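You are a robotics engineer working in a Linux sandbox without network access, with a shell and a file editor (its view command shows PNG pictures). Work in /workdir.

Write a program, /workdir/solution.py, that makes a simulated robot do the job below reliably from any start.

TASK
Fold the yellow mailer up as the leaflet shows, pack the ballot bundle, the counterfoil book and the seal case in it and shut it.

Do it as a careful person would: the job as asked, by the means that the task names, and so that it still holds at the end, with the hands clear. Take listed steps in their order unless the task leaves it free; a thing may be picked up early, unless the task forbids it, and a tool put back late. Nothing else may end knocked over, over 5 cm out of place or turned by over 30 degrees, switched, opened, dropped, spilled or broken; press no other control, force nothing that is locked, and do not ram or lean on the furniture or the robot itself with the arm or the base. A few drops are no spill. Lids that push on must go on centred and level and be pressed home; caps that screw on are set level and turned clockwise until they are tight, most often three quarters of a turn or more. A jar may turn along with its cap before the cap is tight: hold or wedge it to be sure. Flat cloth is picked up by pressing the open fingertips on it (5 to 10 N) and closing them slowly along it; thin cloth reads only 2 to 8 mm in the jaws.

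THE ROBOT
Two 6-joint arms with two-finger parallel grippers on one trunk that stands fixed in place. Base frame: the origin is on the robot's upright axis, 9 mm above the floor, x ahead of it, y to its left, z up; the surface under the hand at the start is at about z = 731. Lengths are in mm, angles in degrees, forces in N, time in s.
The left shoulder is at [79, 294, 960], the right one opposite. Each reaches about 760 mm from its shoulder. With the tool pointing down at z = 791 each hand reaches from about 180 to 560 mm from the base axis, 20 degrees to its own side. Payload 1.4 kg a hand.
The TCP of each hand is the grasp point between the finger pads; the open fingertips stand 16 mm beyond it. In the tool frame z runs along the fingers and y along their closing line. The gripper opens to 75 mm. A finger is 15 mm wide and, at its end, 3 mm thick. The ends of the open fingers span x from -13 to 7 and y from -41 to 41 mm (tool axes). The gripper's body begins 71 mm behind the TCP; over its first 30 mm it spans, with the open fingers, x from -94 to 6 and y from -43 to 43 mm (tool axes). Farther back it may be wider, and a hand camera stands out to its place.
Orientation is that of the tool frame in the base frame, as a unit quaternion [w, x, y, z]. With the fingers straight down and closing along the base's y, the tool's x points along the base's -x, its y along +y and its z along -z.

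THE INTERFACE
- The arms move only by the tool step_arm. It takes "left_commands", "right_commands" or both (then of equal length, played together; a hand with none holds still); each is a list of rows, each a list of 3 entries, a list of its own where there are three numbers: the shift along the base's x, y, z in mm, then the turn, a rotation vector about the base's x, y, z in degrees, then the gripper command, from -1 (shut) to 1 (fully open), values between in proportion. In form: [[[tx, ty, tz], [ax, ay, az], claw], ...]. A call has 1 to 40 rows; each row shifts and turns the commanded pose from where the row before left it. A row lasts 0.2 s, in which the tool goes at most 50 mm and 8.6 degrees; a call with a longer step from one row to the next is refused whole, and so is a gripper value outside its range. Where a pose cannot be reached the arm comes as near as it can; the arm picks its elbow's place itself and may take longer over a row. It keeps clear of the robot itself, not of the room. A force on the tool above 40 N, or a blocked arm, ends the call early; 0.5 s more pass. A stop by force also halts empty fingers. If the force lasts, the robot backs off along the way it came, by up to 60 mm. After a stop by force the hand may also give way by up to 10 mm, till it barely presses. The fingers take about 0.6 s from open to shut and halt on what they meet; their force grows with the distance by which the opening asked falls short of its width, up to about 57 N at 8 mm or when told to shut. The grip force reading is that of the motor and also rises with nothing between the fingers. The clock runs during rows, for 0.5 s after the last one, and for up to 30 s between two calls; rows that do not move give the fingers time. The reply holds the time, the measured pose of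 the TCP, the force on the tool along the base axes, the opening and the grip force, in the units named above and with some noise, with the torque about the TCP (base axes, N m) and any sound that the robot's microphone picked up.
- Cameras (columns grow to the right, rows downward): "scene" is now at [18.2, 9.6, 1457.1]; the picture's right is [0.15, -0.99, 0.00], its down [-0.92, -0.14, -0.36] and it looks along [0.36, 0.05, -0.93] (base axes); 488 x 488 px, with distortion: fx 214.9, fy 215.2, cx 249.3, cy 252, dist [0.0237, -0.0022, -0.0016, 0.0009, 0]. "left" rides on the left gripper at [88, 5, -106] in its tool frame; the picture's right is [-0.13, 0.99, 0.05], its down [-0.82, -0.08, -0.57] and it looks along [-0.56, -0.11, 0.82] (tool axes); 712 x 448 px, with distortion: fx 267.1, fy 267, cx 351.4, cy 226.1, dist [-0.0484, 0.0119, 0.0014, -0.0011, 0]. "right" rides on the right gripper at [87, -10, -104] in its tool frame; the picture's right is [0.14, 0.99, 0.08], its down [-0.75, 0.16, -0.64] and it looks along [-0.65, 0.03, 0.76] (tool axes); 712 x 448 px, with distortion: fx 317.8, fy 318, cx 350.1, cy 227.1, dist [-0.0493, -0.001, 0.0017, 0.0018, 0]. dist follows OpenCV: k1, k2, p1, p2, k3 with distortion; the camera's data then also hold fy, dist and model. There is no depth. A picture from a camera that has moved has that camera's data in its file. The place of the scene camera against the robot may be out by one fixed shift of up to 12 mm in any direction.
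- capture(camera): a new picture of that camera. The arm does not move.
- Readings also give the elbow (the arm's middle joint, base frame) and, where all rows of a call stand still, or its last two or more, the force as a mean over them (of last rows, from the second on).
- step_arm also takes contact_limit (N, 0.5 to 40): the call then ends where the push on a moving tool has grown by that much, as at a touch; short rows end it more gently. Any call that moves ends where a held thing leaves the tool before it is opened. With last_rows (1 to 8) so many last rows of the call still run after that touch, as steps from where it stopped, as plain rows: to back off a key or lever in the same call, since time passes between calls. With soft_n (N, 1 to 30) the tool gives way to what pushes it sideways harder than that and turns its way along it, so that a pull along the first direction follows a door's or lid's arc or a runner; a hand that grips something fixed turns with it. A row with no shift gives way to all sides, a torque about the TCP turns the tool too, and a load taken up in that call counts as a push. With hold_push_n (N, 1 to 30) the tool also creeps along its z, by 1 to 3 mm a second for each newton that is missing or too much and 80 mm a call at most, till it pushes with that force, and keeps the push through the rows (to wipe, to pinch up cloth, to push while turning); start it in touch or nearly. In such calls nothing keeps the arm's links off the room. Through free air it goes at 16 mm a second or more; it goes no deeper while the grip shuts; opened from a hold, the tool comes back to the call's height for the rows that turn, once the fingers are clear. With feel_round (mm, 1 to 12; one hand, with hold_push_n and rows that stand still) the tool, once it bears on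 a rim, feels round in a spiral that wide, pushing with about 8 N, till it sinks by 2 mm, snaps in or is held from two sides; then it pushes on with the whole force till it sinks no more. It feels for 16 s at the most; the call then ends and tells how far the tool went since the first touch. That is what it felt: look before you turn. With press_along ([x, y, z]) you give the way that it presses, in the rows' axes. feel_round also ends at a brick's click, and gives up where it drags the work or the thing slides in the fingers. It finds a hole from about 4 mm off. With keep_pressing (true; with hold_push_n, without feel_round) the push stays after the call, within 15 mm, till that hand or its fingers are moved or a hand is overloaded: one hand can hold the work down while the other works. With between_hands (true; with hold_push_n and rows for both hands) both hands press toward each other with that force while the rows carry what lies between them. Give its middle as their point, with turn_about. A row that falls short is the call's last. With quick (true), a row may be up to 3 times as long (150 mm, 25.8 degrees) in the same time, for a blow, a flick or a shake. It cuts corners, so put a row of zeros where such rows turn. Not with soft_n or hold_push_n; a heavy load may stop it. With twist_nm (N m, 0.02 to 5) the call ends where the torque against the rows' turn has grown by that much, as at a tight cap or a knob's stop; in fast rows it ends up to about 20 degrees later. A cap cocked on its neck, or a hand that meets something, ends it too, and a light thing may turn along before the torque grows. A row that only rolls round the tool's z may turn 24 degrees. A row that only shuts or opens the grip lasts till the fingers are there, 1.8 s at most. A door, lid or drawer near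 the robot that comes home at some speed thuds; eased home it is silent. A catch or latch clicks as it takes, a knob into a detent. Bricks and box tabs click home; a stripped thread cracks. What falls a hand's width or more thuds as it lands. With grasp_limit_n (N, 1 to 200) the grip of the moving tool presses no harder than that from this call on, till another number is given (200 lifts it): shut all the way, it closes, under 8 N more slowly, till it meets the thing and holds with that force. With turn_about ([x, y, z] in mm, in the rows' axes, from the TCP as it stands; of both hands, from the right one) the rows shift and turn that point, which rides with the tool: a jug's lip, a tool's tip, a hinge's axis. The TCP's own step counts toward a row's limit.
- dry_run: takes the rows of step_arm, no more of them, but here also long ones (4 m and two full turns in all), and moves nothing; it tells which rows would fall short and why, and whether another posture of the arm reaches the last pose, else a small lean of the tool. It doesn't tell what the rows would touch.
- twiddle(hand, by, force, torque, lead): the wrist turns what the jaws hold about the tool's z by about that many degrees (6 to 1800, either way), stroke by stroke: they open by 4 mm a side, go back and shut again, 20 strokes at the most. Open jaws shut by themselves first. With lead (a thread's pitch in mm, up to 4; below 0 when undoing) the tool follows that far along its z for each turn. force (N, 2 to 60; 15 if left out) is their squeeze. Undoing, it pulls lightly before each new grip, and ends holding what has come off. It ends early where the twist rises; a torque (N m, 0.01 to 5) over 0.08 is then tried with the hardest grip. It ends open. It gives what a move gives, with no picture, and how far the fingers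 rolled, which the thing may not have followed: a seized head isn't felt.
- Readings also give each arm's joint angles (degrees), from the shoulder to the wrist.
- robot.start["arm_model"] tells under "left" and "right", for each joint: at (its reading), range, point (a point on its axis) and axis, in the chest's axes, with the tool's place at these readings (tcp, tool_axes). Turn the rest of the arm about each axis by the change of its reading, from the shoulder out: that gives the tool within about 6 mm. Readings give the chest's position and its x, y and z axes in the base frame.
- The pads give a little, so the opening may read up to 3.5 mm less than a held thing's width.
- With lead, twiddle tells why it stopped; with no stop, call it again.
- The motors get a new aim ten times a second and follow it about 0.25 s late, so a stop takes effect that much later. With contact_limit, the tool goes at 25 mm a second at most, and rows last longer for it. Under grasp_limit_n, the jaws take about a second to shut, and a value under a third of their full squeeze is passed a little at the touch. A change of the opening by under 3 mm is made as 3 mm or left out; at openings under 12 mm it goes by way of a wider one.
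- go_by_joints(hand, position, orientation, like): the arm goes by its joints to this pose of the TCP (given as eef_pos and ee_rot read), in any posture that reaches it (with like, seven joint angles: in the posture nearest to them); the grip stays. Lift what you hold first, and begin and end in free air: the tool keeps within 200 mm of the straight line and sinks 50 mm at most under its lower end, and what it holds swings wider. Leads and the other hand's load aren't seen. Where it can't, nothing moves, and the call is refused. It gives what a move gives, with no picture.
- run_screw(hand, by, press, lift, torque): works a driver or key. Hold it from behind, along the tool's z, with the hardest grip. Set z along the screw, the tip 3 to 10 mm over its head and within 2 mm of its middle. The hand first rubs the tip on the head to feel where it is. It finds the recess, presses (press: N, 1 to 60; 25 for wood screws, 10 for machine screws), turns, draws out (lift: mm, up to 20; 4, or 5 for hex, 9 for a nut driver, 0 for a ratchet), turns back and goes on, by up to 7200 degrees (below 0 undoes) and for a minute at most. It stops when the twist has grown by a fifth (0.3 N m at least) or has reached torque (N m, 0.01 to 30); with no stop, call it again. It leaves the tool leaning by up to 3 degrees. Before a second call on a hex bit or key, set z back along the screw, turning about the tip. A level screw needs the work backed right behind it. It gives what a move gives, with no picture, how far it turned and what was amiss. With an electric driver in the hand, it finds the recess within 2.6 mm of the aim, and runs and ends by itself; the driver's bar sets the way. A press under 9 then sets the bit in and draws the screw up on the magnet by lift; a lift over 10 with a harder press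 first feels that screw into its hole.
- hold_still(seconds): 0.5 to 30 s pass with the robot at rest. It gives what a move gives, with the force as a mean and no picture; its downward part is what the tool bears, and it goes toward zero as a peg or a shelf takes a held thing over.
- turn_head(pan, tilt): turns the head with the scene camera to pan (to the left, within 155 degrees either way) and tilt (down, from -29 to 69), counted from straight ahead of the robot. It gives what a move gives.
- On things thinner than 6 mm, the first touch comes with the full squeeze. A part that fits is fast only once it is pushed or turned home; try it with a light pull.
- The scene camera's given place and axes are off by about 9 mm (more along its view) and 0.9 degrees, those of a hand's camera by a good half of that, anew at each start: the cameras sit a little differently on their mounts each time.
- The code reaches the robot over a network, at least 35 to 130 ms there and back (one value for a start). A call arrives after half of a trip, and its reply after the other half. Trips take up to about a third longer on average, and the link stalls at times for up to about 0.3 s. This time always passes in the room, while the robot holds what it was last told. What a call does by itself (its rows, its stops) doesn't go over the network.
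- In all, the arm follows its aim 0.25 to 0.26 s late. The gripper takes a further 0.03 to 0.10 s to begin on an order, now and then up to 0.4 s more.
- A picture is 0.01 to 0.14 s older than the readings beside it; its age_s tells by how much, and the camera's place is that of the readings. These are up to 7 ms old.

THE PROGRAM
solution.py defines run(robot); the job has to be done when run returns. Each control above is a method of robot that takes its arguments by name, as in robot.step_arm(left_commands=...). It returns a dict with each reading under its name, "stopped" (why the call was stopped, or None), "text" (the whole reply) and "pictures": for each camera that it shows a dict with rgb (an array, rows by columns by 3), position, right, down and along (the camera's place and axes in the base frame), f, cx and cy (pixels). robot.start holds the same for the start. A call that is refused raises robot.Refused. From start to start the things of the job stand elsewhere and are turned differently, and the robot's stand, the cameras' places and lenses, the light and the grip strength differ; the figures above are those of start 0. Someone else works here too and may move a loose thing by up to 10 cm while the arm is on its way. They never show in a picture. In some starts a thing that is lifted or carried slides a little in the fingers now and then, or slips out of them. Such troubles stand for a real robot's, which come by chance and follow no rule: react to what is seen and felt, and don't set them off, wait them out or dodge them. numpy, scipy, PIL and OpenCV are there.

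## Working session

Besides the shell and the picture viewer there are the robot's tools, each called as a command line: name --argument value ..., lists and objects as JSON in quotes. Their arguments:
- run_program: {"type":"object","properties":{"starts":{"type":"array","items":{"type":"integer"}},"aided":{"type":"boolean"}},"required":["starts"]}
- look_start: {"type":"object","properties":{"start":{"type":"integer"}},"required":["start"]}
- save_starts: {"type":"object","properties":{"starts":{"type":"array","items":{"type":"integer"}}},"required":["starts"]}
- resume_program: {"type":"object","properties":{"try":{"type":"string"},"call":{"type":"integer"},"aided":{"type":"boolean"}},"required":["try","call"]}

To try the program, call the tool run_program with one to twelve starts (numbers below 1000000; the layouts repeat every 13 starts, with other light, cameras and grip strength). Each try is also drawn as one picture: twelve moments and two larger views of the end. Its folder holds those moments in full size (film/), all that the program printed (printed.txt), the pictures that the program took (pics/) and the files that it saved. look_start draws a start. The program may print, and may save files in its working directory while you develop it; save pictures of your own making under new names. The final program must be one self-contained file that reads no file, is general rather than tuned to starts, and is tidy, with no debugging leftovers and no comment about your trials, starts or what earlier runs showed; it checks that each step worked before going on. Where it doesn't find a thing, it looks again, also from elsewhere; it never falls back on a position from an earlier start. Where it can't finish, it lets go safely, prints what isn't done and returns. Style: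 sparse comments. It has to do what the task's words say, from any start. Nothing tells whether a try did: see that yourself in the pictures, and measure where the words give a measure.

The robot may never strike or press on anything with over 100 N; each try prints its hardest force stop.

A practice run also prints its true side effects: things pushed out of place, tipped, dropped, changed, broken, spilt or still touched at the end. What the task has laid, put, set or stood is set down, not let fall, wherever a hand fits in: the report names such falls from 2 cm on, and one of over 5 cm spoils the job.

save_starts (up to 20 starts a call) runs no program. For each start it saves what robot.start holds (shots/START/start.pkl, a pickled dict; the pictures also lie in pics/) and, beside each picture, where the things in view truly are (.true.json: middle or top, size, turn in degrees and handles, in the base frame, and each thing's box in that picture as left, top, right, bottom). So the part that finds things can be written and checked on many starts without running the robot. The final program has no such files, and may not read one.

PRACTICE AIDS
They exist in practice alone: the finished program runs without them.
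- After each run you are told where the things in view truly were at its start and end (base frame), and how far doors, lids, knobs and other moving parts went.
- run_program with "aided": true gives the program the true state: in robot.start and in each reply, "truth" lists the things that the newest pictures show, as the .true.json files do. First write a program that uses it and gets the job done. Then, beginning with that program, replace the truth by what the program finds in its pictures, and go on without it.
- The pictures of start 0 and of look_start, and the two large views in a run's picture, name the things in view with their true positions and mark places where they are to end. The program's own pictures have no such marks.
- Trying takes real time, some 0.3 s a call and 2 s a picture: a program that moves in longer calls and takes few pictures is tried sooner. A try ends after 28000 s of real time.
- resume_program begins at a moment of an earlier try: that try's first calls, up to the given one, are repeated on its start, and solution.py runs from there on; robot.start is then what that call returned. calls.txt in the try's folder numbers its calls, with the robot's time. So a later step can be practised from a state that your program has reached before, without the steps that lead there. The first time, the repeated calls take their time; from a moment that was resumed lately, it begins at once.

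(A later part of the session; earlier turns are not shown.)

```bash
cd /workdir && pip list 2>/dev/null | head -40; which gcc g++ cc; mkdir -p src exp && cat > src/kin.py <<'E'
import numpy as np
import cv2
from scipy.spatial.transform import Rotation
from scipy.optimize import least_squares
from scipy import ndimage

SIDE = {"left": 1, "right": -1}
DOWN = np.diag([-1.0, 1.0, -1.0])
MIRROR = np.diag([1.0, -1.0, 1.0])
LIMITS = np.array([[-148, 173], [-88, 118], [2, 175], [-88, 88], [2, 178], [-118, 118]], float)
Q_REF = np.array([0, 0, 90, 90, 90, 0.0])
JOINT_AT = np.array([[60, 300, 919], [80, 300, 960], [80, 300, 1224],
                     [325, 300, 1284], [325, 300, 1210], [325, 300, 1210]], float)
JOINT_AXIS = np.array([[0, 0, -1], [0, 1, 0], [0, 1, 0], [0, 1, 0], [1, 0, 0], [0, 0, 1]], float)
TCP_REF = np.array([281, 300, 1043.7])


def vec(*a):
    return np.array(a, float)


def unit(v):
    return np.asarray(v, float) / np.linalg.norm(v)


def rot(v):
    return cv2.Rodrigues(np.radians(np.asarray(v, float)))[0]


def rotvec(R):
    return Rotation.from_matrix(R).as_rotvec(degrees=True)


def rx(a):
    return rot([a, 0, 0])


def ry(a):
    return rot([0, a, 0])


def rz(a):
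    return rot([0, 0, a])


def sin(a):
    return np.sin(np.radians(a))


def cos(a):
    return np.cos(np.radians(a))


def atan(y, x):
    return np.degrees(np.arctan2(y, x))


def wrap(a):
    return (a + 180) % 360 - 180


def pose(p=(0, 0, 0), R=None):
    T = np.eye(4)
    T[:3, 3] = p
    if R is not None:
        T[:3, :3] = R
    return T


def inv(T):
    return pose(-T[:3, :3].T @ T[:3, 3], T[:3, :3].T)


def apply(T, pts):
    return np.asarray(pts, float) @ T[:3, :3].T + T[:3, 3]


def about(point, turn):
    R = rot(turn)
    return pose(np.asarray(point, float) - R @ point, R)


def mirrored(T, side=-1):
    M = np.diag([1.0, side, 1.0, 1.0])
    return M @ T @ M


def blend(A, B, s):
    return pose(A[:3, 3] + s * (B[:3, 3] - A[:3, 3]), rot(s * rotvec(B[:3, :3] @ A[:3, :3].T)) @ A[:3, :3])


def links(q):
    frames, T = [], np.eye(4)
    for at, axis, a in zip(JOINT_AT, JOINT_AXIS, q - Q_REF):
        T = T @ about(at, axis * a)
        frames.append(T)
    return frames


def forward(q, side):
    return mirrored(links(q)[-1] @ pose(TCP_REF, DOWN), side)


def inverse(T, side):
    """Joint angles for a tool pose, and how many degrees they keep from their ends."""
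    T = mirrored(T, side)
    w = apply(T, [-44, 0, -166.3]) - [60, 300, 960]
    turn = atan(w[1], w[0])
    M = rz(-turn) @ T[:3, :3] @ DOWN
    pitch, swing, roll = atan(M[0, 2], M[2, 2]), atan(-M[1, 2], np.hypot(M[1, 0], M[1, 1])), atan(M[1, 0], M[1, 1])
    r, z = np.hypot(w[0], w[1]) - 20 + 74 * sin(pitch), w[2] + 74 * cos(pitch)
    fore, span = np.hypot(245, 60), np.hypot(r, z)
    bend = np.degrees(np.arccos(np.clip((span ** 2 - 264 ** 2 - fore ** 2) / (2 * 264 * fore), -1, 1)))
    q2 = atan(r, z) - atan(fore * sin(bend), 264 + fore * cos(bend))
    q3 = bend + atan(60, 245)
    q = vec(-turn, q2, q3, pitch + 180 - q2 - q3, 90 + swing, roll)
    return q, min(np.min(q - LIMITS[:, 0]), np.min(LIMITS[:, 1] - q), 264 + fore - span)
E
cat > tmp/t1.py <<'E'
exec(open('src/kin.py').read())
import pickle
np.set_printoptions(precision=2,suppress=True,linewidth=200)
for s in (0,3,9):
  d=pickle.load(open(f'shots/{s}/start.pkl','rb'))
  for h in SIDE:
    q=np.delete(d[h+'_joint angles'],2);T=forward(q,SIDE[h]);print(T[:3,3],d[h+'_eef_pos'],inverse(T,SIDE[h]),q)
print(forward(vec(-14.5, 23.2, 89.2, 34.0, 82.1, -12.1),-1),inverse(pose([518.9, -404.5, 941.1],ry(-34.4)@DOWN),-1))
E
python3 tmp/t1.py
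```

```text
[336.41 204.26 943.67] [336.0, 204.5, 943.6] (array([16.5, 13.9, 97.2, 68.7, 89.7, 16.4]), np.float64(19.299999999999883)) [16.5 13.9 97.2 68.7 89.7 16.4]
[ 358.37 -475.92  943.25] [358.3, -475.9, 943.1] (array([-27. ,  24.7,  82.7,  71.9,  90.5, -26.8]), np.float64(16.09999999999995)) [-27.   24.7  82.7  71.9  90.5 -26.8]
[297.09 153.48 996.66] [297.2, 153.3, 996.5] (array([27.7,  9.8, 90.1, 80. , 90.3, 27.6]), np.float64(8.0)) [27.7  9.8 90.1 80.  90.3 27.6]
[ 299.33 -146.2   987.23] [299.1, -146.1, 987.3] (array([28.3, 10.8, 91.1, 77.9, 89.6, 28.2]), np.float64(10.099999999999952)) [28.3 10.8 91.1 77.9 89.6 28.2]
[ 283.79  179.56 1014.82] [283.9, 179.3, 1015.1] (array([24.5,  5.1, 91.3, 83.6, 90.5, 24.5]), np.float64(4.399999999999949)) [24.5  5.1 91.3 83.6 90.5 24.5]
[ 359.78 -160.    952.67] [359.6, -159.9, 952.8] (array([22. , 21.8, 84.7, 73.2, 89.6, 21.8]), np.float64(14.799999999999983)) [22.  21.8 84.7 73.2 89.6 21.8]
[[  -0.83    0.      0.57  518.81]
 [  -0.      1.     -0.   -404.48]
 [  -0.57   -0.     -0.83  941.06]
 [   0.      0.      0.      1.  ]] (array([-14.6 ,  23.28,  89.06,  34.13,  81.81, -12.13]), np.float64(53.872009756130595))which: no gcc in (/usr/local/sbin:/usr/local/bin:/usr/sbin:/usr/bin:/sbin:/bin)
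which: no g++ in (/usr/local/sbin:/usr/local/bin:/usr/sbin:/usr/bin:/sbin:/bin)
which: no cc in (/usr/local/sbin:/usr/local/bin:/usr/sbin:/usr/bin:/sbin:/bin)
```

```bash
cd /workdir && cat > src/dev0.py <<'E'
import pickle, time
np.set_printoptions(precision=1, suppress=True, linewidth=200)

def reading(reply, h):
    w, x, y, z = reply[h + "_ee_rot"]
    return pose(reply[h + "_eef_pos"], Rotation.from_quat([x, y, z, w]).as_matrix())

class Bot:
    def __init__(self, robot):
        self.robot = robot
        self.last = robot.start
        self.cmd = {h: reading(robot.start, h) for h in SIDE}
        self.grip = {h: float(np.clip(robot.start[h + "_opening"] / 37.45 - 1, -1, 1)) for h in SIDE}
        self.log = [dict(call="start", reply=robot.start, tag="")]
        self.tag = ""
        self.t0 = time.time()
    def call(self, name, **kw):
        r = getattr(self.robot, name)(**kw)
        if "left_eef_pos" in r: self.last = r
        self.log.append(dict(call=name, kw=kw, reply=r, tag=self.tag, last=self.last, wall=time.time() - self.t0))
        return r
    def save(self):
        pickle.dump(self.log, open("log.pkl", "wb"))
    def at(self, h): return reading(self.last, h)
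    def q(self, h): return np.delete(self.last[h + "_joint angles"], 2)
    def cap(self, c): return self.call("capture", camera=c)["pictures"][c]
    def move(self, left=None, right=None, mm=30, deg=7, rest=0, grip=None, **kw):
        paths = {h: (p if isinstance(p, list) else [p]) for h, p in (("left", left), ("right", right)) if p is not None}
        if grip is not None:
            for h in paths: self.grip[h] = grip
        cur = {h: self.cmd[h] for h in paths}
        steps = {h: [cur[h]] for h in paths}
        for i in range(max(map(len, paths.values()))):
            goal = {h: p[min(i, len(p) - 1)] for h, p in paths.items()}
            n = max(max(np.linalg.norm(goal[h][:3, 3] - cur[h][:3, 3]) / mm, np.linalg.norm(rotvec(goal[h][:3, :3] @ cur[h][:3, :3].T)) / deg) for h in paths)
            n = max(1, int(np.ceil(n)))
            for h in paths:
                steps[h] += [blend(cur[h], goal[h], (k + 1) / n) for k in range(n)]
            cur = goal
        for h in paths:
            steps[h] += [cur[h]] * rest
            worst = min(steps[h], key=lambda T: inverse(T, SIDE[h])[1])
            if inverse(worst, SIDE[h])[1] < 1: print("!! reach", self.tag, h, worst[:3, 3], inverse(worst, SIDE[h]))
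        total = len(steps[h]) - 1
        for a in range(0, total, 40):
            b = min(a + 40, total)
            rows = {h + "_commands": [[(B[:3, 3] - A[:3, 3]).tolist(), rotvec(B[:3, :3] @ A[:3, :3].T).tolist(), self.grip[h]] for A, B in zip(steps[h][a:b], steps[h][a + 1:b + 1])] for h in paths}
            r = self.call("step_arm", **rows, **kw)
            extra = [l for l in r["text"].split("\n") if not l.startswith(("t:", "left_", "right_", "chest", "head pan", "left joints allow", "right joints allow"))]
            if extra or r["stopped"]: print("  >>", len(self.log) - 1, self.tag, r["stopped"], extra)
            if r["stopped"] or "out of reach" in r["text"]:
                for h in paths: self.cmd[h] = self.at(h)
                self.log[-1]["cmd"] = dict(self.cmd)
                return r
            for h in paths: self.cmd[h] = steps[h][b]
            self.log[-1]["cmd"] = dict(self.cmd)
        return r
    def show(self, h, label=""):
        A = self.at(h)
        print(len(self.log) - 1, label, h, "at", A[:3, 3], "err", A[:3, 3] - self.cmd[h][:3, 3], rotvec(A[:3, :3] @ self.cmd[h][:3, :3].T), "F", self.last[h + "_ft_force"], "open", self.last[h + "_opening"])
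    def truth(self):
        return {t["name"].replace("yellow mailer ", ""): t for t in self.log[-1]["reply"].get("truth", [])}
    def angles(self, label=""):
        T = self.truth(); m = T.get("yellow mailer", {})
        print(len(self.log) - 1, label, m.get("centre"), m.get("yaw"), m.get("tilt"), {"".join(w[0] for w in n.split()) if n != "lid" else n: t["now"] for n, t in T.items() if abs(t.get("now", 0)) > 0.5})

def run(robot):
    b = Bot(robot)
    try:
        main(b)
    finally:
        print("wall", time.time() - b.t0)
        b.save()
E
cat > mk.sh <<'E'
#!/bin/bash
cat src/kin.py src/dev0.py "$@" > solution.py && python3 -m py_compile solution.py
E
chmod +x mk.sh
cat > exp/e1.py <<'E'
def main(b):
    park={h:pose([250,420*s,950],rz(20*s)@DOWN) for h,s in SIDE.items()}
    b.move(left=park['left'],right=park['right'],rest=2)
    b.call('turn_head',pan=0,tilt=60); b.cap('scene')
    for h,s in SIDE.items():
        for p,yaw,tx,ty in [((400,100,900),0,0,5),((480,60,830),0,0,15),((330,120,820),0,0,25),((300,100,830),-60,0,20),((400,60,830),-90,0,20),((400,130,800),-90,0,0),((480,100,810),-130,0,10),
                            ((560,30,830),0,0,0),((600,30,800),-90,-10,15),((380,170,820),45,0,15),((400,100,830),0,-35,10),((380,50,850),-30,0,-15),((420,200,790),-10,20,20)]:
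            T=mirrored(pose(p,rz(yaw)@rx(tx)@ry(ty)@DOWN),s); T[1,3]-=17
            if inverse(T,s)[1]<2: print('skip',p,inverse(T,s)); continue
            b.move(**{h:T},rest=3); b.show(h); b.cap(h)
        b.move(**{h:b.cmd[h]},grip=-1,rest=4); b.show(h); b.cap(h)
        b.move(**{h:b.cmd[h]},grip=0,rest=4); b.show(h); b.cap(h)
        b.move(**{h:park[h]},grip=1)
    # look at the right gripper with the left camera
    b.move(left=pose([350,60,920],rz(-90)@ry(-40)@DOWN),right=pose([350,-80,880],DOWN),rest=2); b.cap('left')
    b.move(right=pose([350,-80,880],rz(90)@DOWN),rest=2); b.cap('left')
    b.move(right=pose([350,-80,880],rz(90)@DOWN),rest=4,grip=-1); b.cap('left')
    b.move(right=pose([350,-80,880],rz(-70)@DOWN),rest=2); b.cap('left')
    b.move(left=park['left'],right=pose([350,-380,850],DOWN))
    b.move(right=pose([350,-380,765],DOWN),rest=2); b.show('right')
    for z in range(762,725,-3):
        b.move(right=pose([350,-380,z],DOWN),rest=3); b.show('right')
    b.move(right=pose([350,-380,775],DOWN),rest=3); b.show('right')
    r=b.move(right=pose([350,-380,725],DOWN),mm=2,contact_limit=5); print(r['text']); b.show('right')
    b.move(right=pose([350,-380,775],DOWN),rest=3); b.show('right')
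    b.move(right=pose([350,-380,800],DOWN),rest=3); b.show('right')
    b.move(right=pose([350,-380,775],DOWN),rest=3); b.show('right')
E
./mk.sh exp/e1.py
```

```text
(no output)
```

run_program --starts '[0,13]' --aided true

```text
start 0: the program ran to its end; ended at 122 s after 79 calls; force stops 0; side effects: none; picture: runs/004_start0/film.png
truly, at the start (base frame, mm): yellow mailer middle [376.0, -17.0, 733.0], turned -98.0 degrees; ballot bundle middle [529.0, 334.0, 739.0], turned 98.0 degrees; yellow mailer inside top [380.0, -18.0, 734.0], turned -98.0 degrees; counterfoil book middle [549.0, -268.0, 739.0], turned 46.0 degrees; seal case middle [283.0, 393.0, 739.0], turned 85.0 degrees; yellow mailer left inner wall middle [406.0, 205.0, 733.0], turned to 0.0 degrees (shut 90.0, open 0.0); yellow mailer left wall top middle [401.0, 166.0, 733.0], turned to 0.0 degrees (shut 90.0, open 0.0); yellow mailer left front ear middle [294.0, 130.0, 733.0], turned to -0.0 degrees (shut 90.0, open 0.0); yellow mailer left outer wall middle [396.0, 126.0, 733.0], turned to 0.0 degrees (shut 90.0, open 0.0); yellow mailer left back ear middle [495.0, 103.0, 733.0], turned to 0.0 degrees (shut 90.0, open 0.0); yellow mailer front wall middle [275.0, -4.0, 733.0], turned to 0.0 degrees (shut 90.0, open 0.0); yellow mailer right inner wall middle [347.0, -240.0, 733.0], turned to 0.0 degrees (shut 90.0, open 0.0); yellow mailer right wall top middle [352.0, -201.0, 733.0], turned to 0.0 degrees (shut 90.0, open 0.0); yellow mailer back wall middle [479.0, -31.0, 733.0], turned to 0.0 degrees (shut 90.0, open 0.0); yellow mailer left lid wing middle [596.0, 79.0, 733.0], turned to 0.0 degrees (shut 90.0, open 0.0); yellow mailer right outer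 wall middle [357.0, -161.0, 733.0], turned to -0.0 degrees (shut 90.0, open 0.0)
truly, at the end (base frame, mm): yellow mailer middle [376.0, -17.0, 733.0], turned -98.0 degrees; ballot bundle middle [529.0, 334.0, 739.0], turned 98.0 degrees; yellow mailer inside top [380.0, -18.0, 734.0], turned -98.0 degrees; counterfoil book middle [549.0, -268.0, 739.0], turned 46.0 degrees; seal case middle [283.0, 393.0, 739.0], turned 85.0 degrees; yellow mailer right inner wall middle [347.0, -240.0, 733.0], turned to 0.0 degrees (shut 90.0, open 0.0); yellow mailer right wall top middle [352.0, -201.0, 733.0], turned to 0.0 degrees (shut 90.0, open 0.0); yellow mailer right outer wall middle [357.0, -161.0, 733.0], turned to -0.0 degrees (shut 90.0, open 0.0); yellow mailer right back ear middle [459.0, -165.0, 733.0], turned to -0.0 degrees (shut 90.0, open 0.0); yellow mailer right front ear middle [258.0, -138.0, 733.0], turned to -0.0 degrees (shut 90.0, open 0.0); yellow mailer right lid wing middle [563.0, -168.0, 733.0], turned to 0.0 degrees (shut 90.0, open 0.0); yellow mailer left inner wall middle [406.0, 205.0, 733.0], turned to 0.0 degrees (shut 90.0, open 0.0); yellow mailer left front ear middle [294.0, 130.0, 733.0], turned to -0.0 degrees (shut 90.0, open 0.0); yellow mailer left wall top middle [401.0, 166.0, 733.0], turned to 0.0 degrees (shut 90.0, open 0.0); yellow mailer back wall middle [479.0, -31.0, 733.0], turned to 0.0 degrees (shut 90.0, open 0.0); yellow mailer front wall middle [275.0, -4.0, 733.0], turned to 0.0 degrees (shut 90.0, open 0.0)
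truly, parts that move: yellow mailer left inner wall turns from 90 (shut) to 0 (open) degrees: 0 at the start, 0 to 0 on the way, 0 at the end; yellow mailer left wall top turns from 90 (shut) to 0 (open) degrees: 0 at the start, 0 to 0 on the way, 0 at the end; yellow mailer left front ear turns from 90 (shut) to 0 (open) degrees: -0 at the start, -0 to -0 on the way, -0 at the end; yellow mailer left outer wall turns from 90 (shut) to 0 (open) degrees: 0 at the start, 0 to 0 on the way, 0 at the end; yellow mailer left back ear turns from 90 (shut) to 0 (open) degrees: 0 at the start, 0 to 0 on the way, 0 at the end; yellow mailer front wall turns from 90 (shut) to 0 (open) degrees: 0 at the start, 0 to 0 on the way, 0 at the end; yellow mailer right inner wall turns from 90 (shut) to 0 (open) degrees: 0 at the start, 0 to 0 on the way, 0 at the end; yellow mailer right wall top turns from 90 (shut) to 0 (open) degrees: 0 at the start, 0 to 0 on the way, 0 at the end
  right at [ 352.3 -378.7  749.6] err [2.3 1.3 5.6] [-0.5 -0.8  0.2] F [1.0, 0.0, 1.2] open 0.0
69  right at [ 352.7 -378.8  746.6] err [2.7 1.2 5.6] [-0.5 -0.8  0.2] F [0.7, 1.0, 0.2] open 0.0
70  right at [ 352.7 -379.1  746.4] err [2.7 0.9 8.4] [-0.5 -0.8  0.2] F [-0.3, 0.2, 3.1] open 0.0
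71  right at [ 352.7 -379.1  746.1] err [ 2.7  0.9 11.1] [-0.5 -0.8  0.2] F [-0.3, 0.3, 4.0] open 0.0
72  right at [ 352.5 -379.   745.9] err [ 2.5  1.  13.9] [-0.5 -0.8  0.2] F [-2.4, 0.7, 7.1] open 0.0
73  right at [ 352.4 -379.1  745.7] err [ 2.4  0.9 16.7] [-0.5 -0.8  0.2] F [-1.1, 0.3, 11.1] open 0.0
74  right at [ 352.5 -379.   745.5] err [ 2.5  1.  19.5] [-0.3 -0.7  0.3] F [-3.1, 0.4, 11.7] open 0.0
75  right at [ 344.7 -376.8  771.5] err [-5.3  3.2 -3.5] [0.  0.8 0.3] F [-0.9, -0.5, -0.7] open 0.0
  >> 76  stopped in row 21 (right hand): the force on the tool changed by as much as was asked; the commanded pose now lies on the row's line, as far along as the tool got ["stopped in row 21 (right hand): the force on the tool changed by as much as was asked; the commanded pose now lies on the row's line, as far along as the tool got"]
t: 118.3
left_eef_pos: [249.4, 416.8, 950.0]
left_ee_rot: [0.002, -0.167, 0.986, -0.004]
left_ft_force: [-0.4, -0.3, 0.9]
left_ft_torque: [0.02, 0.0, 0.04]
left_opening: 74.9
left_finger_force: 0.1
left_joint angles: [-30.0, -1.0, 0.0, 112.4, 68.5, 89.5, -10.7]
left_elbow: [73.0, 307.9, 1224.0]
right_eef_pos: [352.5, -378.9, 746.9]
right_ee_rot: [0.007, -0.003, 1.0, -0.004]
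right_ft_force: [0.2, 1.1, 3.0]
right_ft_torque: [-0.03, 0.01, 0.0]
right_opening: 0.0
right_finger_force: 44.1
right_joint angles: [-13.0, 35.4, 0.0, 116.2, 27.4, 90.3, -13.4]
right_elbow: [228.9, -339.0, 1174.8]
right joints allow a turn about the tool's z of: [140.0, -110.0]
chest position: [0.0, 0.0, 960.0]
chest axes: [[1.0, 0.0, 0.0], [0.0, 1.0, 0.0], [0.0, 0.0, 1.0]]
head pan, tilt: [0.0, 60.1]
stopped in row 21 (right hand): the force on the tool changed by as much as was asked; the commanded pose now lies on the row's line, as far along as the tool got
76  right at [ 352.5 -378.9  746.9] err [0. 0. 0.] [0. 0. 0.] F [0.2, 1.1, 3.0] open 0.0
77  right at [ 346.1 -378.3  768.5] err [-3.9  1.7 -6.5] [0.  0.6 0. ] F [0.5, 0.5, -0.8] open 0.0
78  right at [ 347.1 -378.3  793.8] err [-2.9  1.7 -6.2] [0.  0.7 0.1] F [-1.0, 0.4, -0.8] open 0.0
79  right at [ 354.7 -381.3  780.2] err [ 4.7 -1.3  5.2] [-0.5 -0.9  0. ] F [0.6, 0.5, 1.1] open 0.0
wall 97.54942154884338

start 13: the program ran to its end; ended at 122 s after 79 calls; force stops 0; side effects: none; picture: runs/004_start13/film.png
truly, at the start (base frame, mm): yellow mailer middle [376.0, -17.0, 749.0], turned -98.0 degrees; ballot bundle middle [529.0, 334.0, 756.0], turned 98.0 degrees; yellow mailer inside top [380.0, -18.0, 751.0], turned -98.0 degrees; counterfoil book middle [549.0, -268.0, 756.0], turned 46.0 degrees; seal case middle [283.0, 393.0, 756.0], turned 85.0 degrees; yellow mailer left inner wall middle [406.0, 205.0, 749.0], turned to 0.0 degrees (shut 90.0, open 0.0); yellow mailer left wall top middle [401.0, 166.0, 749.0], turned to 0.0 degrees (shut 90.0, open 0.0); yellow mailer left front ear middle [294.0, 130.0, 749.0], turned to -0.0 degrees (shut 90.0, open 0.0);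 yellow mailer left outer wall middle [396.0, 126.0, 749.0], turned to 0.0 degrees (shut 90.0, open 0.0); yellow mailer right front ear middle [258.0, -138.0, 749.0], turned to -0.0 degrees (shut 90.0, open 0.0); yellow mailer front wall middle [275.0, -4.0, 749.0], turned to 0.0 degrees (shut 90.0, open 0.0); yellow mailer right outer wall middle [357.0, -161.0, 749.0], turned to -0.0 degrees (shut 90.0, open 0.0); yellow mailer right wall top middle [352.0, -201.0, 749.0], turned to 0.0 degrees (shut 90.0, open 0.0); yellow mailer left back ear middle [495.0, 103.0, 749.0], turned to 0.0 degrees (shut 90.0, open 0.0); yellow mailer right inner wall middle [347.0, -240.0, 749.0], turned to 0.0 degrees (shut 90.0, open 0.0); yellow mailer right back ear middle [459.0, -165.0, 749.0], turned to -0.0 degrees (shut 90.0, open 0.0)
truly, at the end (base frame, mm): yellow mailer middle [376.0, -17.0, 749.0], turned -98.0 degrees; ballot bundle middle [529.0, 334.0, 756.0], turned 98.0 degrees; yellow mailer inside top [380.0, -18.0, 751.0], turned -98.0 degrees; counterfoil book middle [549.0, -268.0, 756.0], turned 46.0 degrees; seal case middle [283.0, 393.0, 756.0], turned 85.0 degrees; yellow mailer right inner wall middle [347.0, -240.0, 749.0], turned to 0.0 degrees (shut 90.0, open 0.0); yellow mailer right wall top middle [352.0, -201.0, 749.0], turned to 0.0 degrees (shut 90.0, open 0.0); yellow mailer right outer wall middle [357.0, -161.0, 749.0], turned to -0.0 degrees (shut 90.0, open 0.0); yellow mailer right back ear middle [459.0, -165.0, 749.0], turned to -0.0 degrees (shut 90.0, open 0.0); yellow mailer right front ear middle [258.0, -138.0, 749.0], turned to -0.0 degrees (shut 90.0, open 0.0); yellow mailer right lid wing middle [563.0, -168.0, 749.0], turned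 to 0.0 degrees (shut 90.0, open 0.0); yellow mailer left inner wall middle [406.0, 205.0, 749.0], turned to 0.0 degrees (shut 90.0, open 0.0); yellow mailer left front ear middle [294.0, 130.0, 749.0], turned to -0.0 degrees (shut 90.0, open 0.0); yellow mailer left wall top middle [401.0, 166.0, 749.0], turned to 0.0 degrees (shut 90.0, open 0.0); yellow mailer back wall middle [479.0, -31.0, 749.0], turned to 0.0 degrees (shut 90.0, open 0.0); yellow mailer front wall middle [275.0, -4.0, 749.0], turned to 0.0 degrees (shut 90.0, open 0.0)
truly, parts that move: yellow mailer left inner wall turns from 90 (shut) to 0 (open) degrees: 0 at the start, 0 to 0 on the way, 0 at the end; yellow mailer left wall top turns from 90 (shut) to 0 (open) degrees: 0 at the start, 0 to 0 on the way, 0 at the end; yellow mailer left front ear turns from 90 (shut) to 0 (open) degrees: -0 at the start, -0 to -0 on the way, -0 at the end; yellow mailer left outer wall turns from 90 (shut) to 0 (open) degrees: 0 at the start, 0 to 0 on the way, 0 at the end; yellow mailer right front ear turns from 90 (shut) to 0 (open) degrees: -0 at the start, -0 to -0 on the way, -0 at the end; yellow mailer front wall turns from 90 (shut) to 0 (open) degrees: 0 at the start, 0 to 0 on the way, 0 at the end; yellow mailer right outer wall turns from 90 (shut) to 0 (open) degrees: -0 at the start, -0 to -0 on the way, -0 at the end; yellow mailer right wall top turns from 90 (shut) to 0 (open) degrees: 0 at the start, 0 to 0 on the way, 0 at the end
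379.3  762.1] err [ 2.4  0.7 18.1] [-0.5 -0.9  0.3] F [-1.4, 0.6, 9.1] open 0.0
69  right at [ 352.4 -379.3  761.9] err [ 2.4  0.7 20.9] [-0.5 -0.9  0.3] F [-2.2, -0.2, 11.0] open 0.0
70  right at [ 352.4 -379.3  761.6] err [ 2.4  0.7 23.6] [-0.5 -0.9  0.3] F [-2.0, 1.1, 13.2] open 0.0
71  right at [ 352.5 -379.3  761.4] err [ 2.5  0.7 26.4] [-0.5 -0.9  0.3] F [-1.8, 0.7, 16.8] open 0.0
72  right at [ 352.4 -379.5  761.1] err [ 2.4  0.5 29.1] [-0.5 -0.9  0.3] F [-0.6, 0.8, 17.0] open 0.0
73  right at [ 352.4 -379.5  761. ] err [ 2.4  0.5 32. ] [-0.5 -0.8  0.3] F [-2.8, 0.6, 19.3] open 0.0
74  right at [ 352.4 -379.8  760.9] err [ 2.4  0.2 34.9] [-0.5 -0.7  0.5] F [-1.9, 0.9, 21.5] open 0.0
75  right at [ 346.2 -378.   775.6] err [-3.8  2.   0.6] [-0.2  0.3  0.3] F [0.1, -0.6, -1.2] open 0.0
  >> 76  stopped in row 14 (right hand): the force on the tool changed by as much as was asked; the commanded pose now lies on the row's line, as far along as the tool got ["stopped in row 14 (right hand): the force on the tool changed by as much as was asked; the commanded pose now lies on the row's line, as far along as the tool got"]
t: 117.8
left_eef_pos: [248.6, 418.8, 951.7]
left_ee_rot: [0.0, -0.168, 0.986, -0.003]
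left_ft_force: [-0.3, 0.5, 0.0]
left_ft_torque: [0.01, -0.01, -0.01]
left_opening: 75.0
left_finger_force: 0.1
left_joint angles: [-30.3, -0.8, 0.0, 111.9, 69.0, 89.7, -11.0]
left_elbow: [74.0, 308.0, 1223.9]
right_eef_pos: [352.1, -379.1, 763.3]
right_ee_rot: [0.008, -0.004, 1.0, -0.004]
right_ft_force: [0.8, 0.5, 2.7]
right_ft_torque: [0.0, 0.0, -0.03]
right_opening: 0.0
right_finger_force: 38.9
right_joint angles: [-13.0, 32.6, 0.0, 116.0, 30.4, 90.3, -13.5]
right_elbow: [217.9, -337.2, 1182.0]
right joints allow a turn about the tool's z of: [140.0, -110.0]
chest position: [-0.1, -0.2, 959.9]
chest axes: [[1.0, 0.0, 0.0], [0.0, 1.0, 0.0], [0.0, 0.0, 1.0]]
head pan, tilt: [0.1, 59.9]
stopped in row 14 (right hand): the force on the tool changed by as much as was asked; the commanded pose now lies on the row's line, as far along as the tool got
76  right at [ 352.1 -379.1  763.3] err [0. 0. 0.] [0. 0. 0.] F [0.8, 0.5, 2.7] open 0.0
77  right at [ 343.9 -378.4  768.8] err [-6.1  1.6 -6.2] [0.1 1.1 0.1] F [-1.0, -0.3, -1.2] open 0.0
78  right at [ 345.8 -379.   795.4] err [-4.2  1.  -4.6] [0.  0.8 0.1] F [-0.2, 0.1, -1.1] open 0.0
79  right at [ 353.9 -380.9  780.8] err [ 3.9 -0.9  5.8] [-0.5 -0.9  0.1] F [0.5, 1.1, 1.4] open 0.0
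wall 97.2223470211029
```

```bash
cd /workdir; ls runs runs/003*; cat runs/003*/printed.txt | cut -c1-250
```

```text
runs:
002_start0
004_start0
004_start13ls: cannot access 'runs/003*': No such file or directory
cat: 'runs/003*/printed.txt': No such file or directory
```

```bash
cd /workdir && ls runs/004_start0; head -42 runs/004_start0/printed.txt | cut -c1-150; cat > sheet.py <<'E'
import sys,pickle,numpy as np,cv2,glob
# usage: sheet.py run [cols] [scale] [from] [to] [cams]
def rundir(a): 
    return a if '/' in a else sorted(glob.glob(f'runs/{a}*'))[-1]
d=rundir(sys.argv[1]); L=pickle.load(open(d+'/log.pkl','rb'))
cols=int(sys.argv[2]) if len(sys.argv)>2 else 4; sc=float(sys.argv[3]) if len(sys.argv)>3 else .6
a=int(sys.argv[4]) if len(sys.argv)>4 else 1; z=int(sys.argv[5]) if len(sys.argv)>5 else 99999
cams=sys.argv[6] if len(sys.argv)>6 else 'lrs'
ims=[]
for i,e in enumerate(L):
    if a<=i<=z:
        for c,p in e['reply'].get('pictures',{}).items():
            if c[0] not in cams: continue
            im=p['rgb']
            if c=='scene': im=cv2.resize(im[95:284,94:394],(712,448),interpolation=cv2.INTER_CUBIC)
            else: im=im[::-1,::-1]
            im=(255*(im/255.)**0.7).astype(np.uint8)
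            im=cv2.resize(im,None,fx=sc,fy=sc,interpolation=cv2.INTER_AREA if sc<1 else cv2.INTER_CUBIC)
            cv2.putText(im,f"{i} {c[0]} {e['tag']}",(4,14),0,.5,(0,255,255),1);ims.append(im)
while len(ims)%cols: ims.append(ims[0]*0)
W=np.vstack([np.hstack(ims[i:i+cols]) for i in range(0,len(ims),cols)])
cv2.imwrite('tmp/a.png',W[...,::-1]);print(d,W.shape)
E
python3 sheet.py 004_start0 5 0.55
```

```text
calls.txt
film
film.png
log.pkl
pics
printed.txt
solution.py
4  left at [398.8  83.3 903.1] err [-1.2  0.3  3.1] [ 0.1 -0.6 -0.1] F [-2.0, 2.0, -0.1] open 74.9
skip (480, 60, 830) (array([26.9, 80.8, 13.8, 98.9, 83.3, 26.2]), np.float64(-55.39450976542469))
6  left at [332.6 101.6 826.5] err [ 2.6 -1.4  6.5] [-0.  -1.  -0.2] F [-0.3, -0.2, 0.3] open 74.9
8  left at [297.9  83.5 826.9] err [-2.1  0.5 -3.1] [0.4 0.9 0.8] F [1.9, -2.0, 0.0] open 74.9
10  left at [398.7  42.6 834.3] err [-1.3 -0.4  4.3] [-0.6  0.1  0.5] F [-2.8, 3.3, -0.1] open 74.9
12  left at [398.9 113.7 797.8] err [-1.1  0.7 -2.2] [0.7 0.6 0.2] F [1.5, -0.6, -0.8] open 74.9
14  left at [479.2  83.4 813.6] err [-0.8  0.4  3.6] [-0.6 -0.1  0.6] F [-1.4, 1.6, 0.1] open 74.9
skip (560, 30, 830) (array([27.8, 79.5, 13.8, 86.7, 90. , 27.8]), np.float64(-88.96123160759237))
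skip (600, 30, 800) (array([ 33.4,  85.1,  13.8,  97.7,  97.1, -56.9]), np.float64(-164.8195842192864))
16  left at [379.  153.5 817.2] err [-1.   0.5 -2.8] [ 0.4  0.3 -0.7] F [2.3, -1.4, 0.1] open 74.9
18  left at [400.1  85.  833.4] err [0.1 2.  3.4] [ 0.4 -0.3  0.8] F [-2.3, 0.5, 0.3] open 74.9
20  left at [379.  33. 847.] err [-1.  0. -3.] [0.1 1.  0.3] F [0.4, -0.9, 0.2] open 74.9
skip (420, 200, 790) (array([ 22.1,  70.5,  46.5,  87.4, 104.1,  18.7]), np.float64(0.5941071029019298))
22  left at [379.7  33.1 847.1] err [-0.3  0.1 -2.9] [0.1 0.6 0.2] F [1.1, -1.2, 0.2] open 0.0
24  left at [379.2  33.2 847. ] err [-0.8  0.2 -3. ] [0.2 0.7 0.1] F [1.2, 0.0, -0.1] open 37.9
27  right at [ 400.4 -120.5  902. ] err [ 0.4 -3.5  2. ] [ 0.  -0.6  0.3] F [-2.4, -1.9, -1.2] open 74.9
skip (480, 60, 830) (array([23.8, 80.6, 13.8, 99.4, 84. , 23.1]), np.float64(-41.41568713187769))
29  right at [ 331.1 -136.3  823.7] err [1.1 0.7 3.7] [-0.1 -0.7  0.2] F [-1.1, 0.2, 0.5] open 74.9
31  right at [ 300.5 -119.3  827.4] err [ 0.5 -2.3 -2.6] [-0.5  0.8 -0.6] F [1.3, 0.8, -0.3] open 74.9
33  right at [400.5 -79.8 833.3] err [ 0.5 -2.8  3.3] [ 0.5 -0.4 -0.6] F [-3.0, -2.5, -0.4] open 74.9
35  right at [ 400.  -149.2  794.3] err [ 0.  -2.2 -5.7] [-0.6  0.5 -0.3] F [1.6, 0.9, -0.2] open 74.9
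37  right at [ 480.1 -118.   811.8] err [ 0.1 -1.   1.8] [ 0.5 -0.1 -0.5] F [-1.8, -1.8, -0.3] open 74.9
skip (560, 30, 830) (array([24.9, 79.2, 13.8, 87. , 90. , 24.9]), np.float64(-74.10986626145484))
skip (600, 30, 800) (array([ 30.9,  85. ,  13.8,  97.5,  97.8, -59.3]), np.float64(-146.4303174688455))
39  right at [ 380.  -188.4  816.7] err [ 0.  -1.4 -3.3] [-0.3  0.5  0.7] F [1.6, 0.6, 0.2] open 74.9
41  right at [ 401.4 -120.5  831.1] err [ 1.4 -3.5  1.1] [-0.2 -0.3 -0.6] F [-1.2, -0.9, 0.3] open 74.9
43  right at [381.4 -69.2 846.9] err [ 1.4 -2.2 -3.1] [-0.3  0.9 -0.2] F [1.8, 0.6, -0.2] open 74.9
45  right at [ 421.5 -215.1  791.1] err [1.5 1.9 1.1] [ 0.7 -0.4  0.5] F [-1.5, -1.1, 0.3] open 74.9
47  right at [ 421.6 -215.4  791.1] err [1.6 1.6 1.1] [ 0.6 -0.5  0.4] F [-2.0, -0.9, -0.2] open 0.0
49  right at [ 421.7 -215.1  791.2] err [1.7 1.9 1.2] [ 0.7 -0.5  0.5] F [1.1, 0.5, 0.8] open 37.9
  >> 54  None ['right hand out of reach, approached as far as the arm can: row 10 (row 10: the arm would meet the other arm; short by 0.0 mm and 3.0 d
  >> 56  None ['right hand out of reach, approached as far as the arm can: row 1 (row 1: the arm would meet the other arm; short by 1.0 mm and 6.0 deg
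61  right at [ 353.1 -379.1  771.3] err [3.1 0.9 6.3] [-0.5 -1.   0.3] F [0.6, -0.8, 1.5] open 0.0
62  right at [ 352.8 -379.   767.8] err [2.8 1.  5.8] [-0.3 -0.8  0.3] F [0.1, 1.5, 1.5] open 0.0
63  right at [ 352.9 -379.1  765.4] err [2.9 0.9 6.4] [-0.3 -0.8  0.3] F [-0.2, 0.4, -0.4] open 0.0
64  right at [ 352.5 -378.9  762.4] err [2.5 1.1 6.4] [-0.3 -0.8  0.3] F [-0.3, 0.6, 0.8] open 0.0
65  right at [ 351.6 -378.9  758.9] err [1.6 1.1 5.9] [-0.5 -0.7  0.3] F [-0.1, 0.0, 0.8] open 0.0
66  right at [ 351.9 -378.7  756.1] err [1.9 1.3 6.1] [-0.5 -0.8  0.2] F [0.3, -0.2, 0.9] open 0.0
67  right at [ 352.2 -378.7  752.6] err [2.2 1.3 5.6] [-0.5 -0.8  0.2] F [-0.2, 0.5, 1.2] open 0.0
68  right at [ 352.3 -378.7  749.6] err [2.3 1.3 5.6] [-0.5 -0.8  0.2] F [1.0, 0.0, 1.2] open 0.0
69  right at [ 352.7 -378.8  746.6] err [2.7 1.2 5.6] [-0.5 -0.8  0.2] F [0.7, 1.0, 0.2] open 0.0
70  right at [ 352.7 -379.1  746.4] err [2.7 0.9 8.4] [-0.5 -0.8  0.2] F [-0.3, 0.2, 3.1] open 0.0
runs/004_start0 (1476, 1960, 3)
```

View /workdir/tmp/a.png

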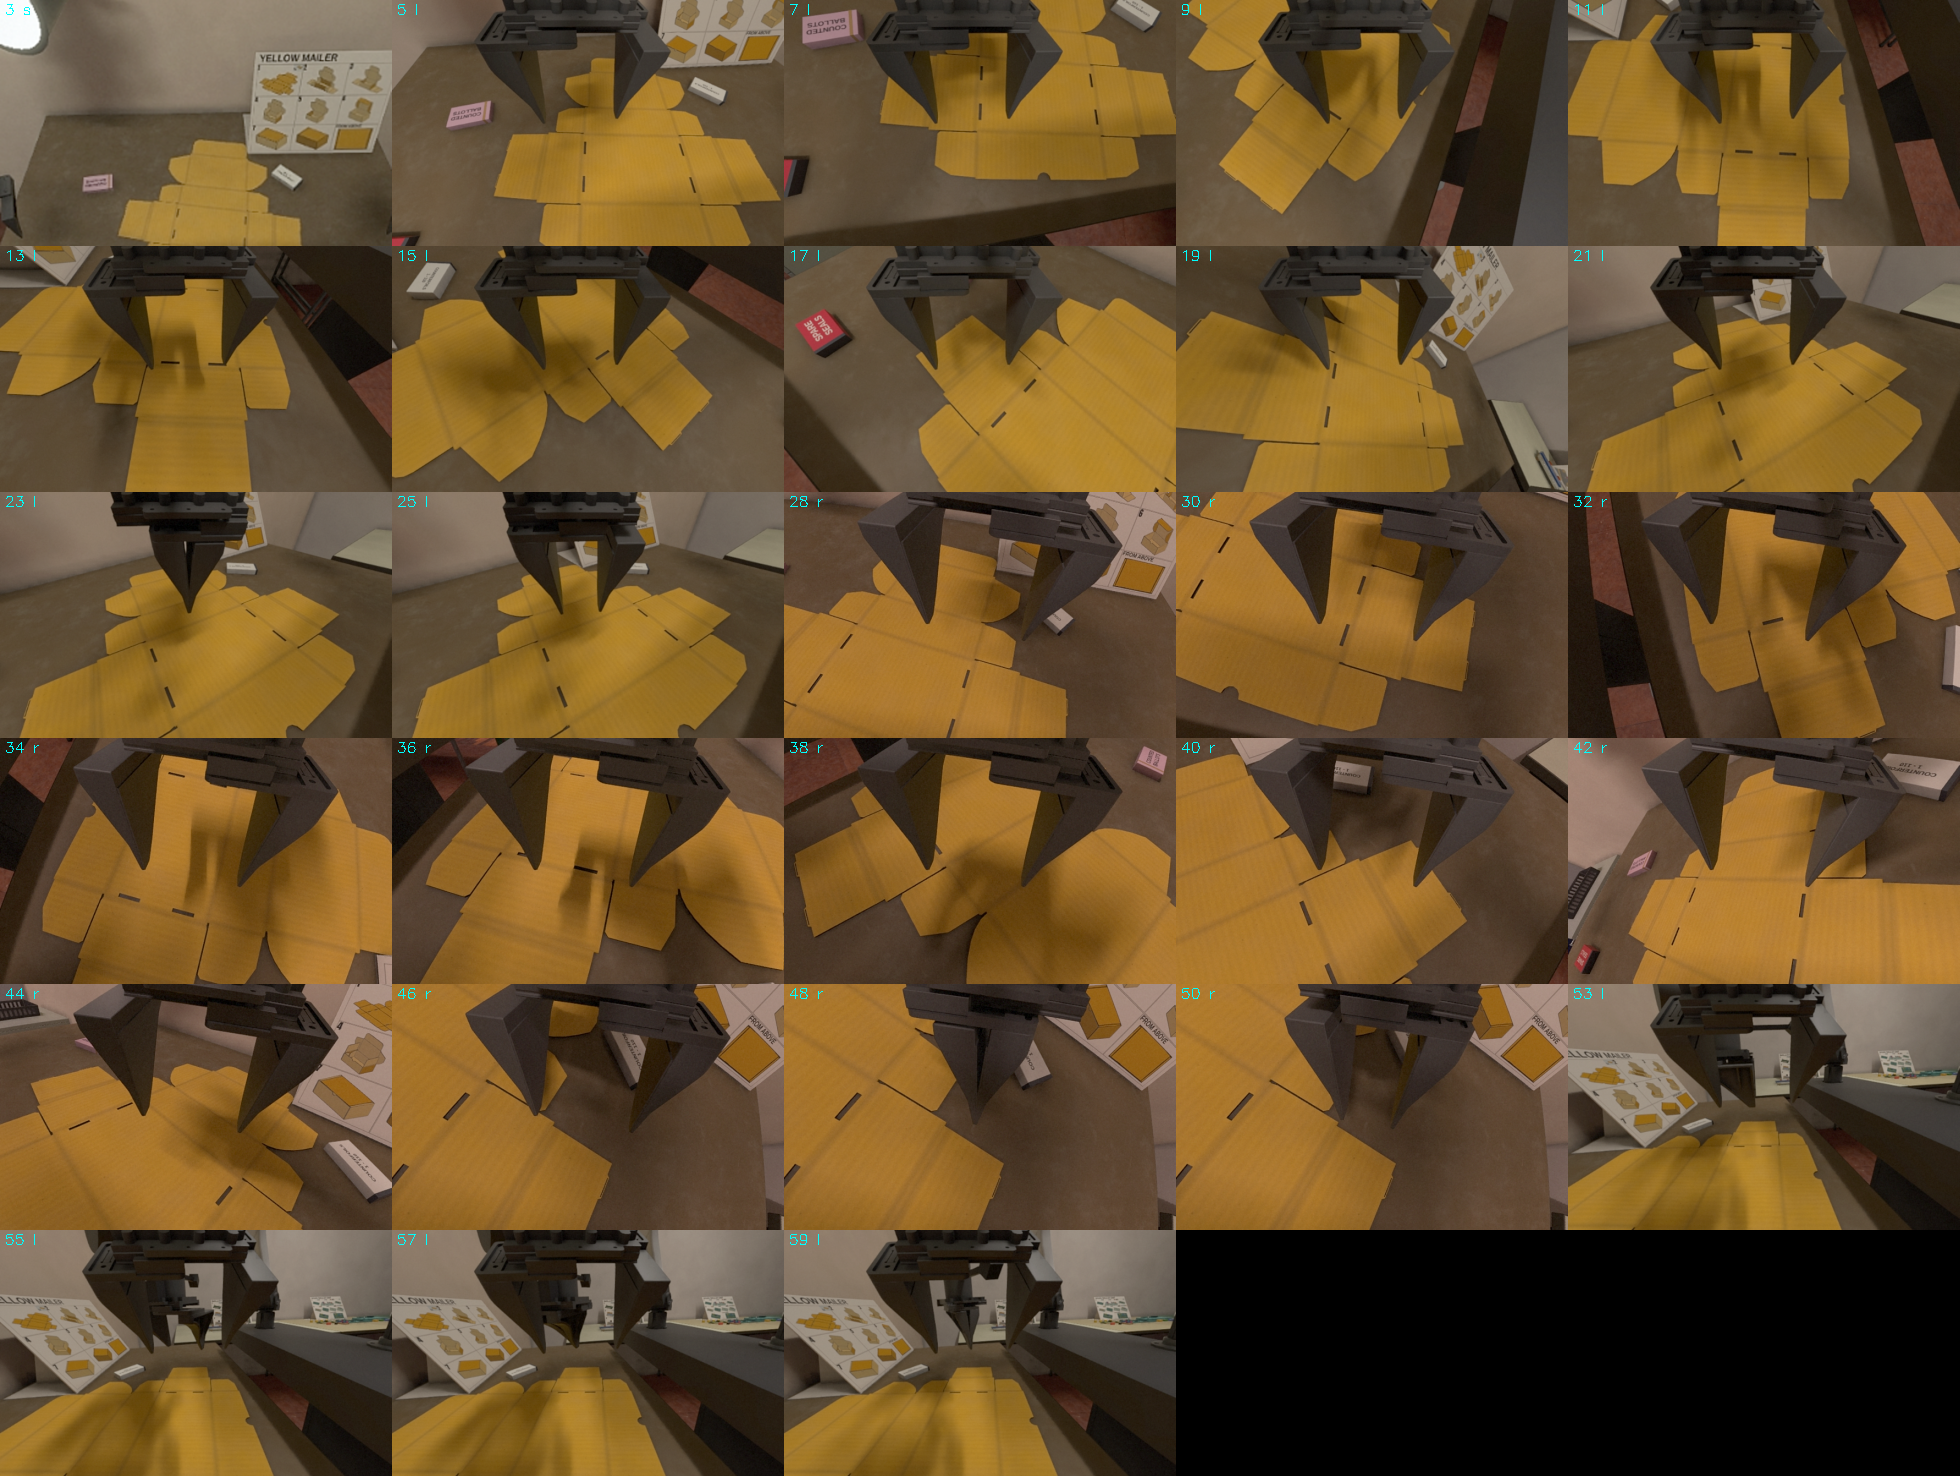

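```bash
cd /workdir && cat > src/cam.py <<'E'


class View:
    """A picture with its lens and its place."""

    def __init__(self, pic):
        self.rgb = np.ascontiguousarray(pic["rgb"])
        self.f = vec(pic["f"], pic.get("fy", pic["f"]))
        self.c = vec(pic["cx"], pic["cy"])
        self.dist = np.array(pic.get("dist", np.zeros(5)), float)
        u, _, vt = np.linalg.svd(np.array([pic["right"], pic["down"], pic["along"]], float).T)
        self.T = pose(pic["position"], u @ vt)

    def project(self, pts, T=None):
        p = apply(inv(self.T if T is None else T), pts)
        z = np.maximum(p[..., 2], 1.0)
        x, y = p[..., 0] / z, p[..., 1] / z
        r = np.minimum(x * x + y * y, 3.5)
        k1, k2, p1, p2, k3 = self.dist
        k = 1 + r * (k1 + r * (k2 + r * k3))
        return np.stack([x * k + 2 * p1 * x * y + p2 * (r + 2 * x * x),
                         y * k + p1 * (r + 2 * y * y) + 2 * p2 * x * y], -1) * self.f + self.c

    def rays(self, px):
        K = np.array([[self.f[0], 0, self.c[0]], [0, self.f[1], self.c[1]], [0, 0, 1]])
        n = cv2.undistortPoints(np.asarray(px, float).reshape(-1, 1, 2), K, self.dist).reshape(-1, 2)
        return np.c_[n, np.ones(len(n))] @ self.T[:3, :3].T

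    def on_plane(self, px, z):
        d = self.rays(px)
        return self.T[:3, 3] + d * ((z - self.T[2, 3]) / d[:, 2:])
E
cat > tmp/rect.py <<'E'
exec(open('src/kin.py').read());exec(open('src/cam.py').read())
import pickle
L=pickle.load(open('runs/004_start0/log.pkl','rb'))
B=pose([376.4,-17.4,734.2],rz(-7.6))
out=[]
for i in (7,11,15,34):
    v=View(list(L[i]['reply']['pictures'].values())[0])
    s=1.7
    U,V=np.meshgrid(np.arange(350,-150,-1/s),np.arange(280,-280,-1/s),indexing='ij')
    px=v.project(apply(B,np.stack([U,V,0*U],-1))).astype(np.float32)
    im=cv2.remap(v.rgb,px[...,0],px[...,1],cv2.INTER_CUBIC)
    for u in range(-150,351,50): cv2.line(im,(0,int((350-u)*s)),(2000,int((350-u)*s)),(0,120,255),1);cv2.putText(im,str(u),(0,int((350-u)*s)),0,.5,(255,255,255))
    for u in range(-250,251,50): cv2.line(im,(int((280-u)*s),0),(int((280-u)*s),2000),(0,120,255),1);cv2.putText(im,str(u),(int((280-u)*s),15),0,.5,(255,255,255))
    out.append(im)
cv2.imwrite('tmp/a.png',np.vstack([np.hstack(out[:2]),np.hstack(out[2:])])[...,::-1])
E
python3 tmp/rect.py
```

```text
(no output)
```

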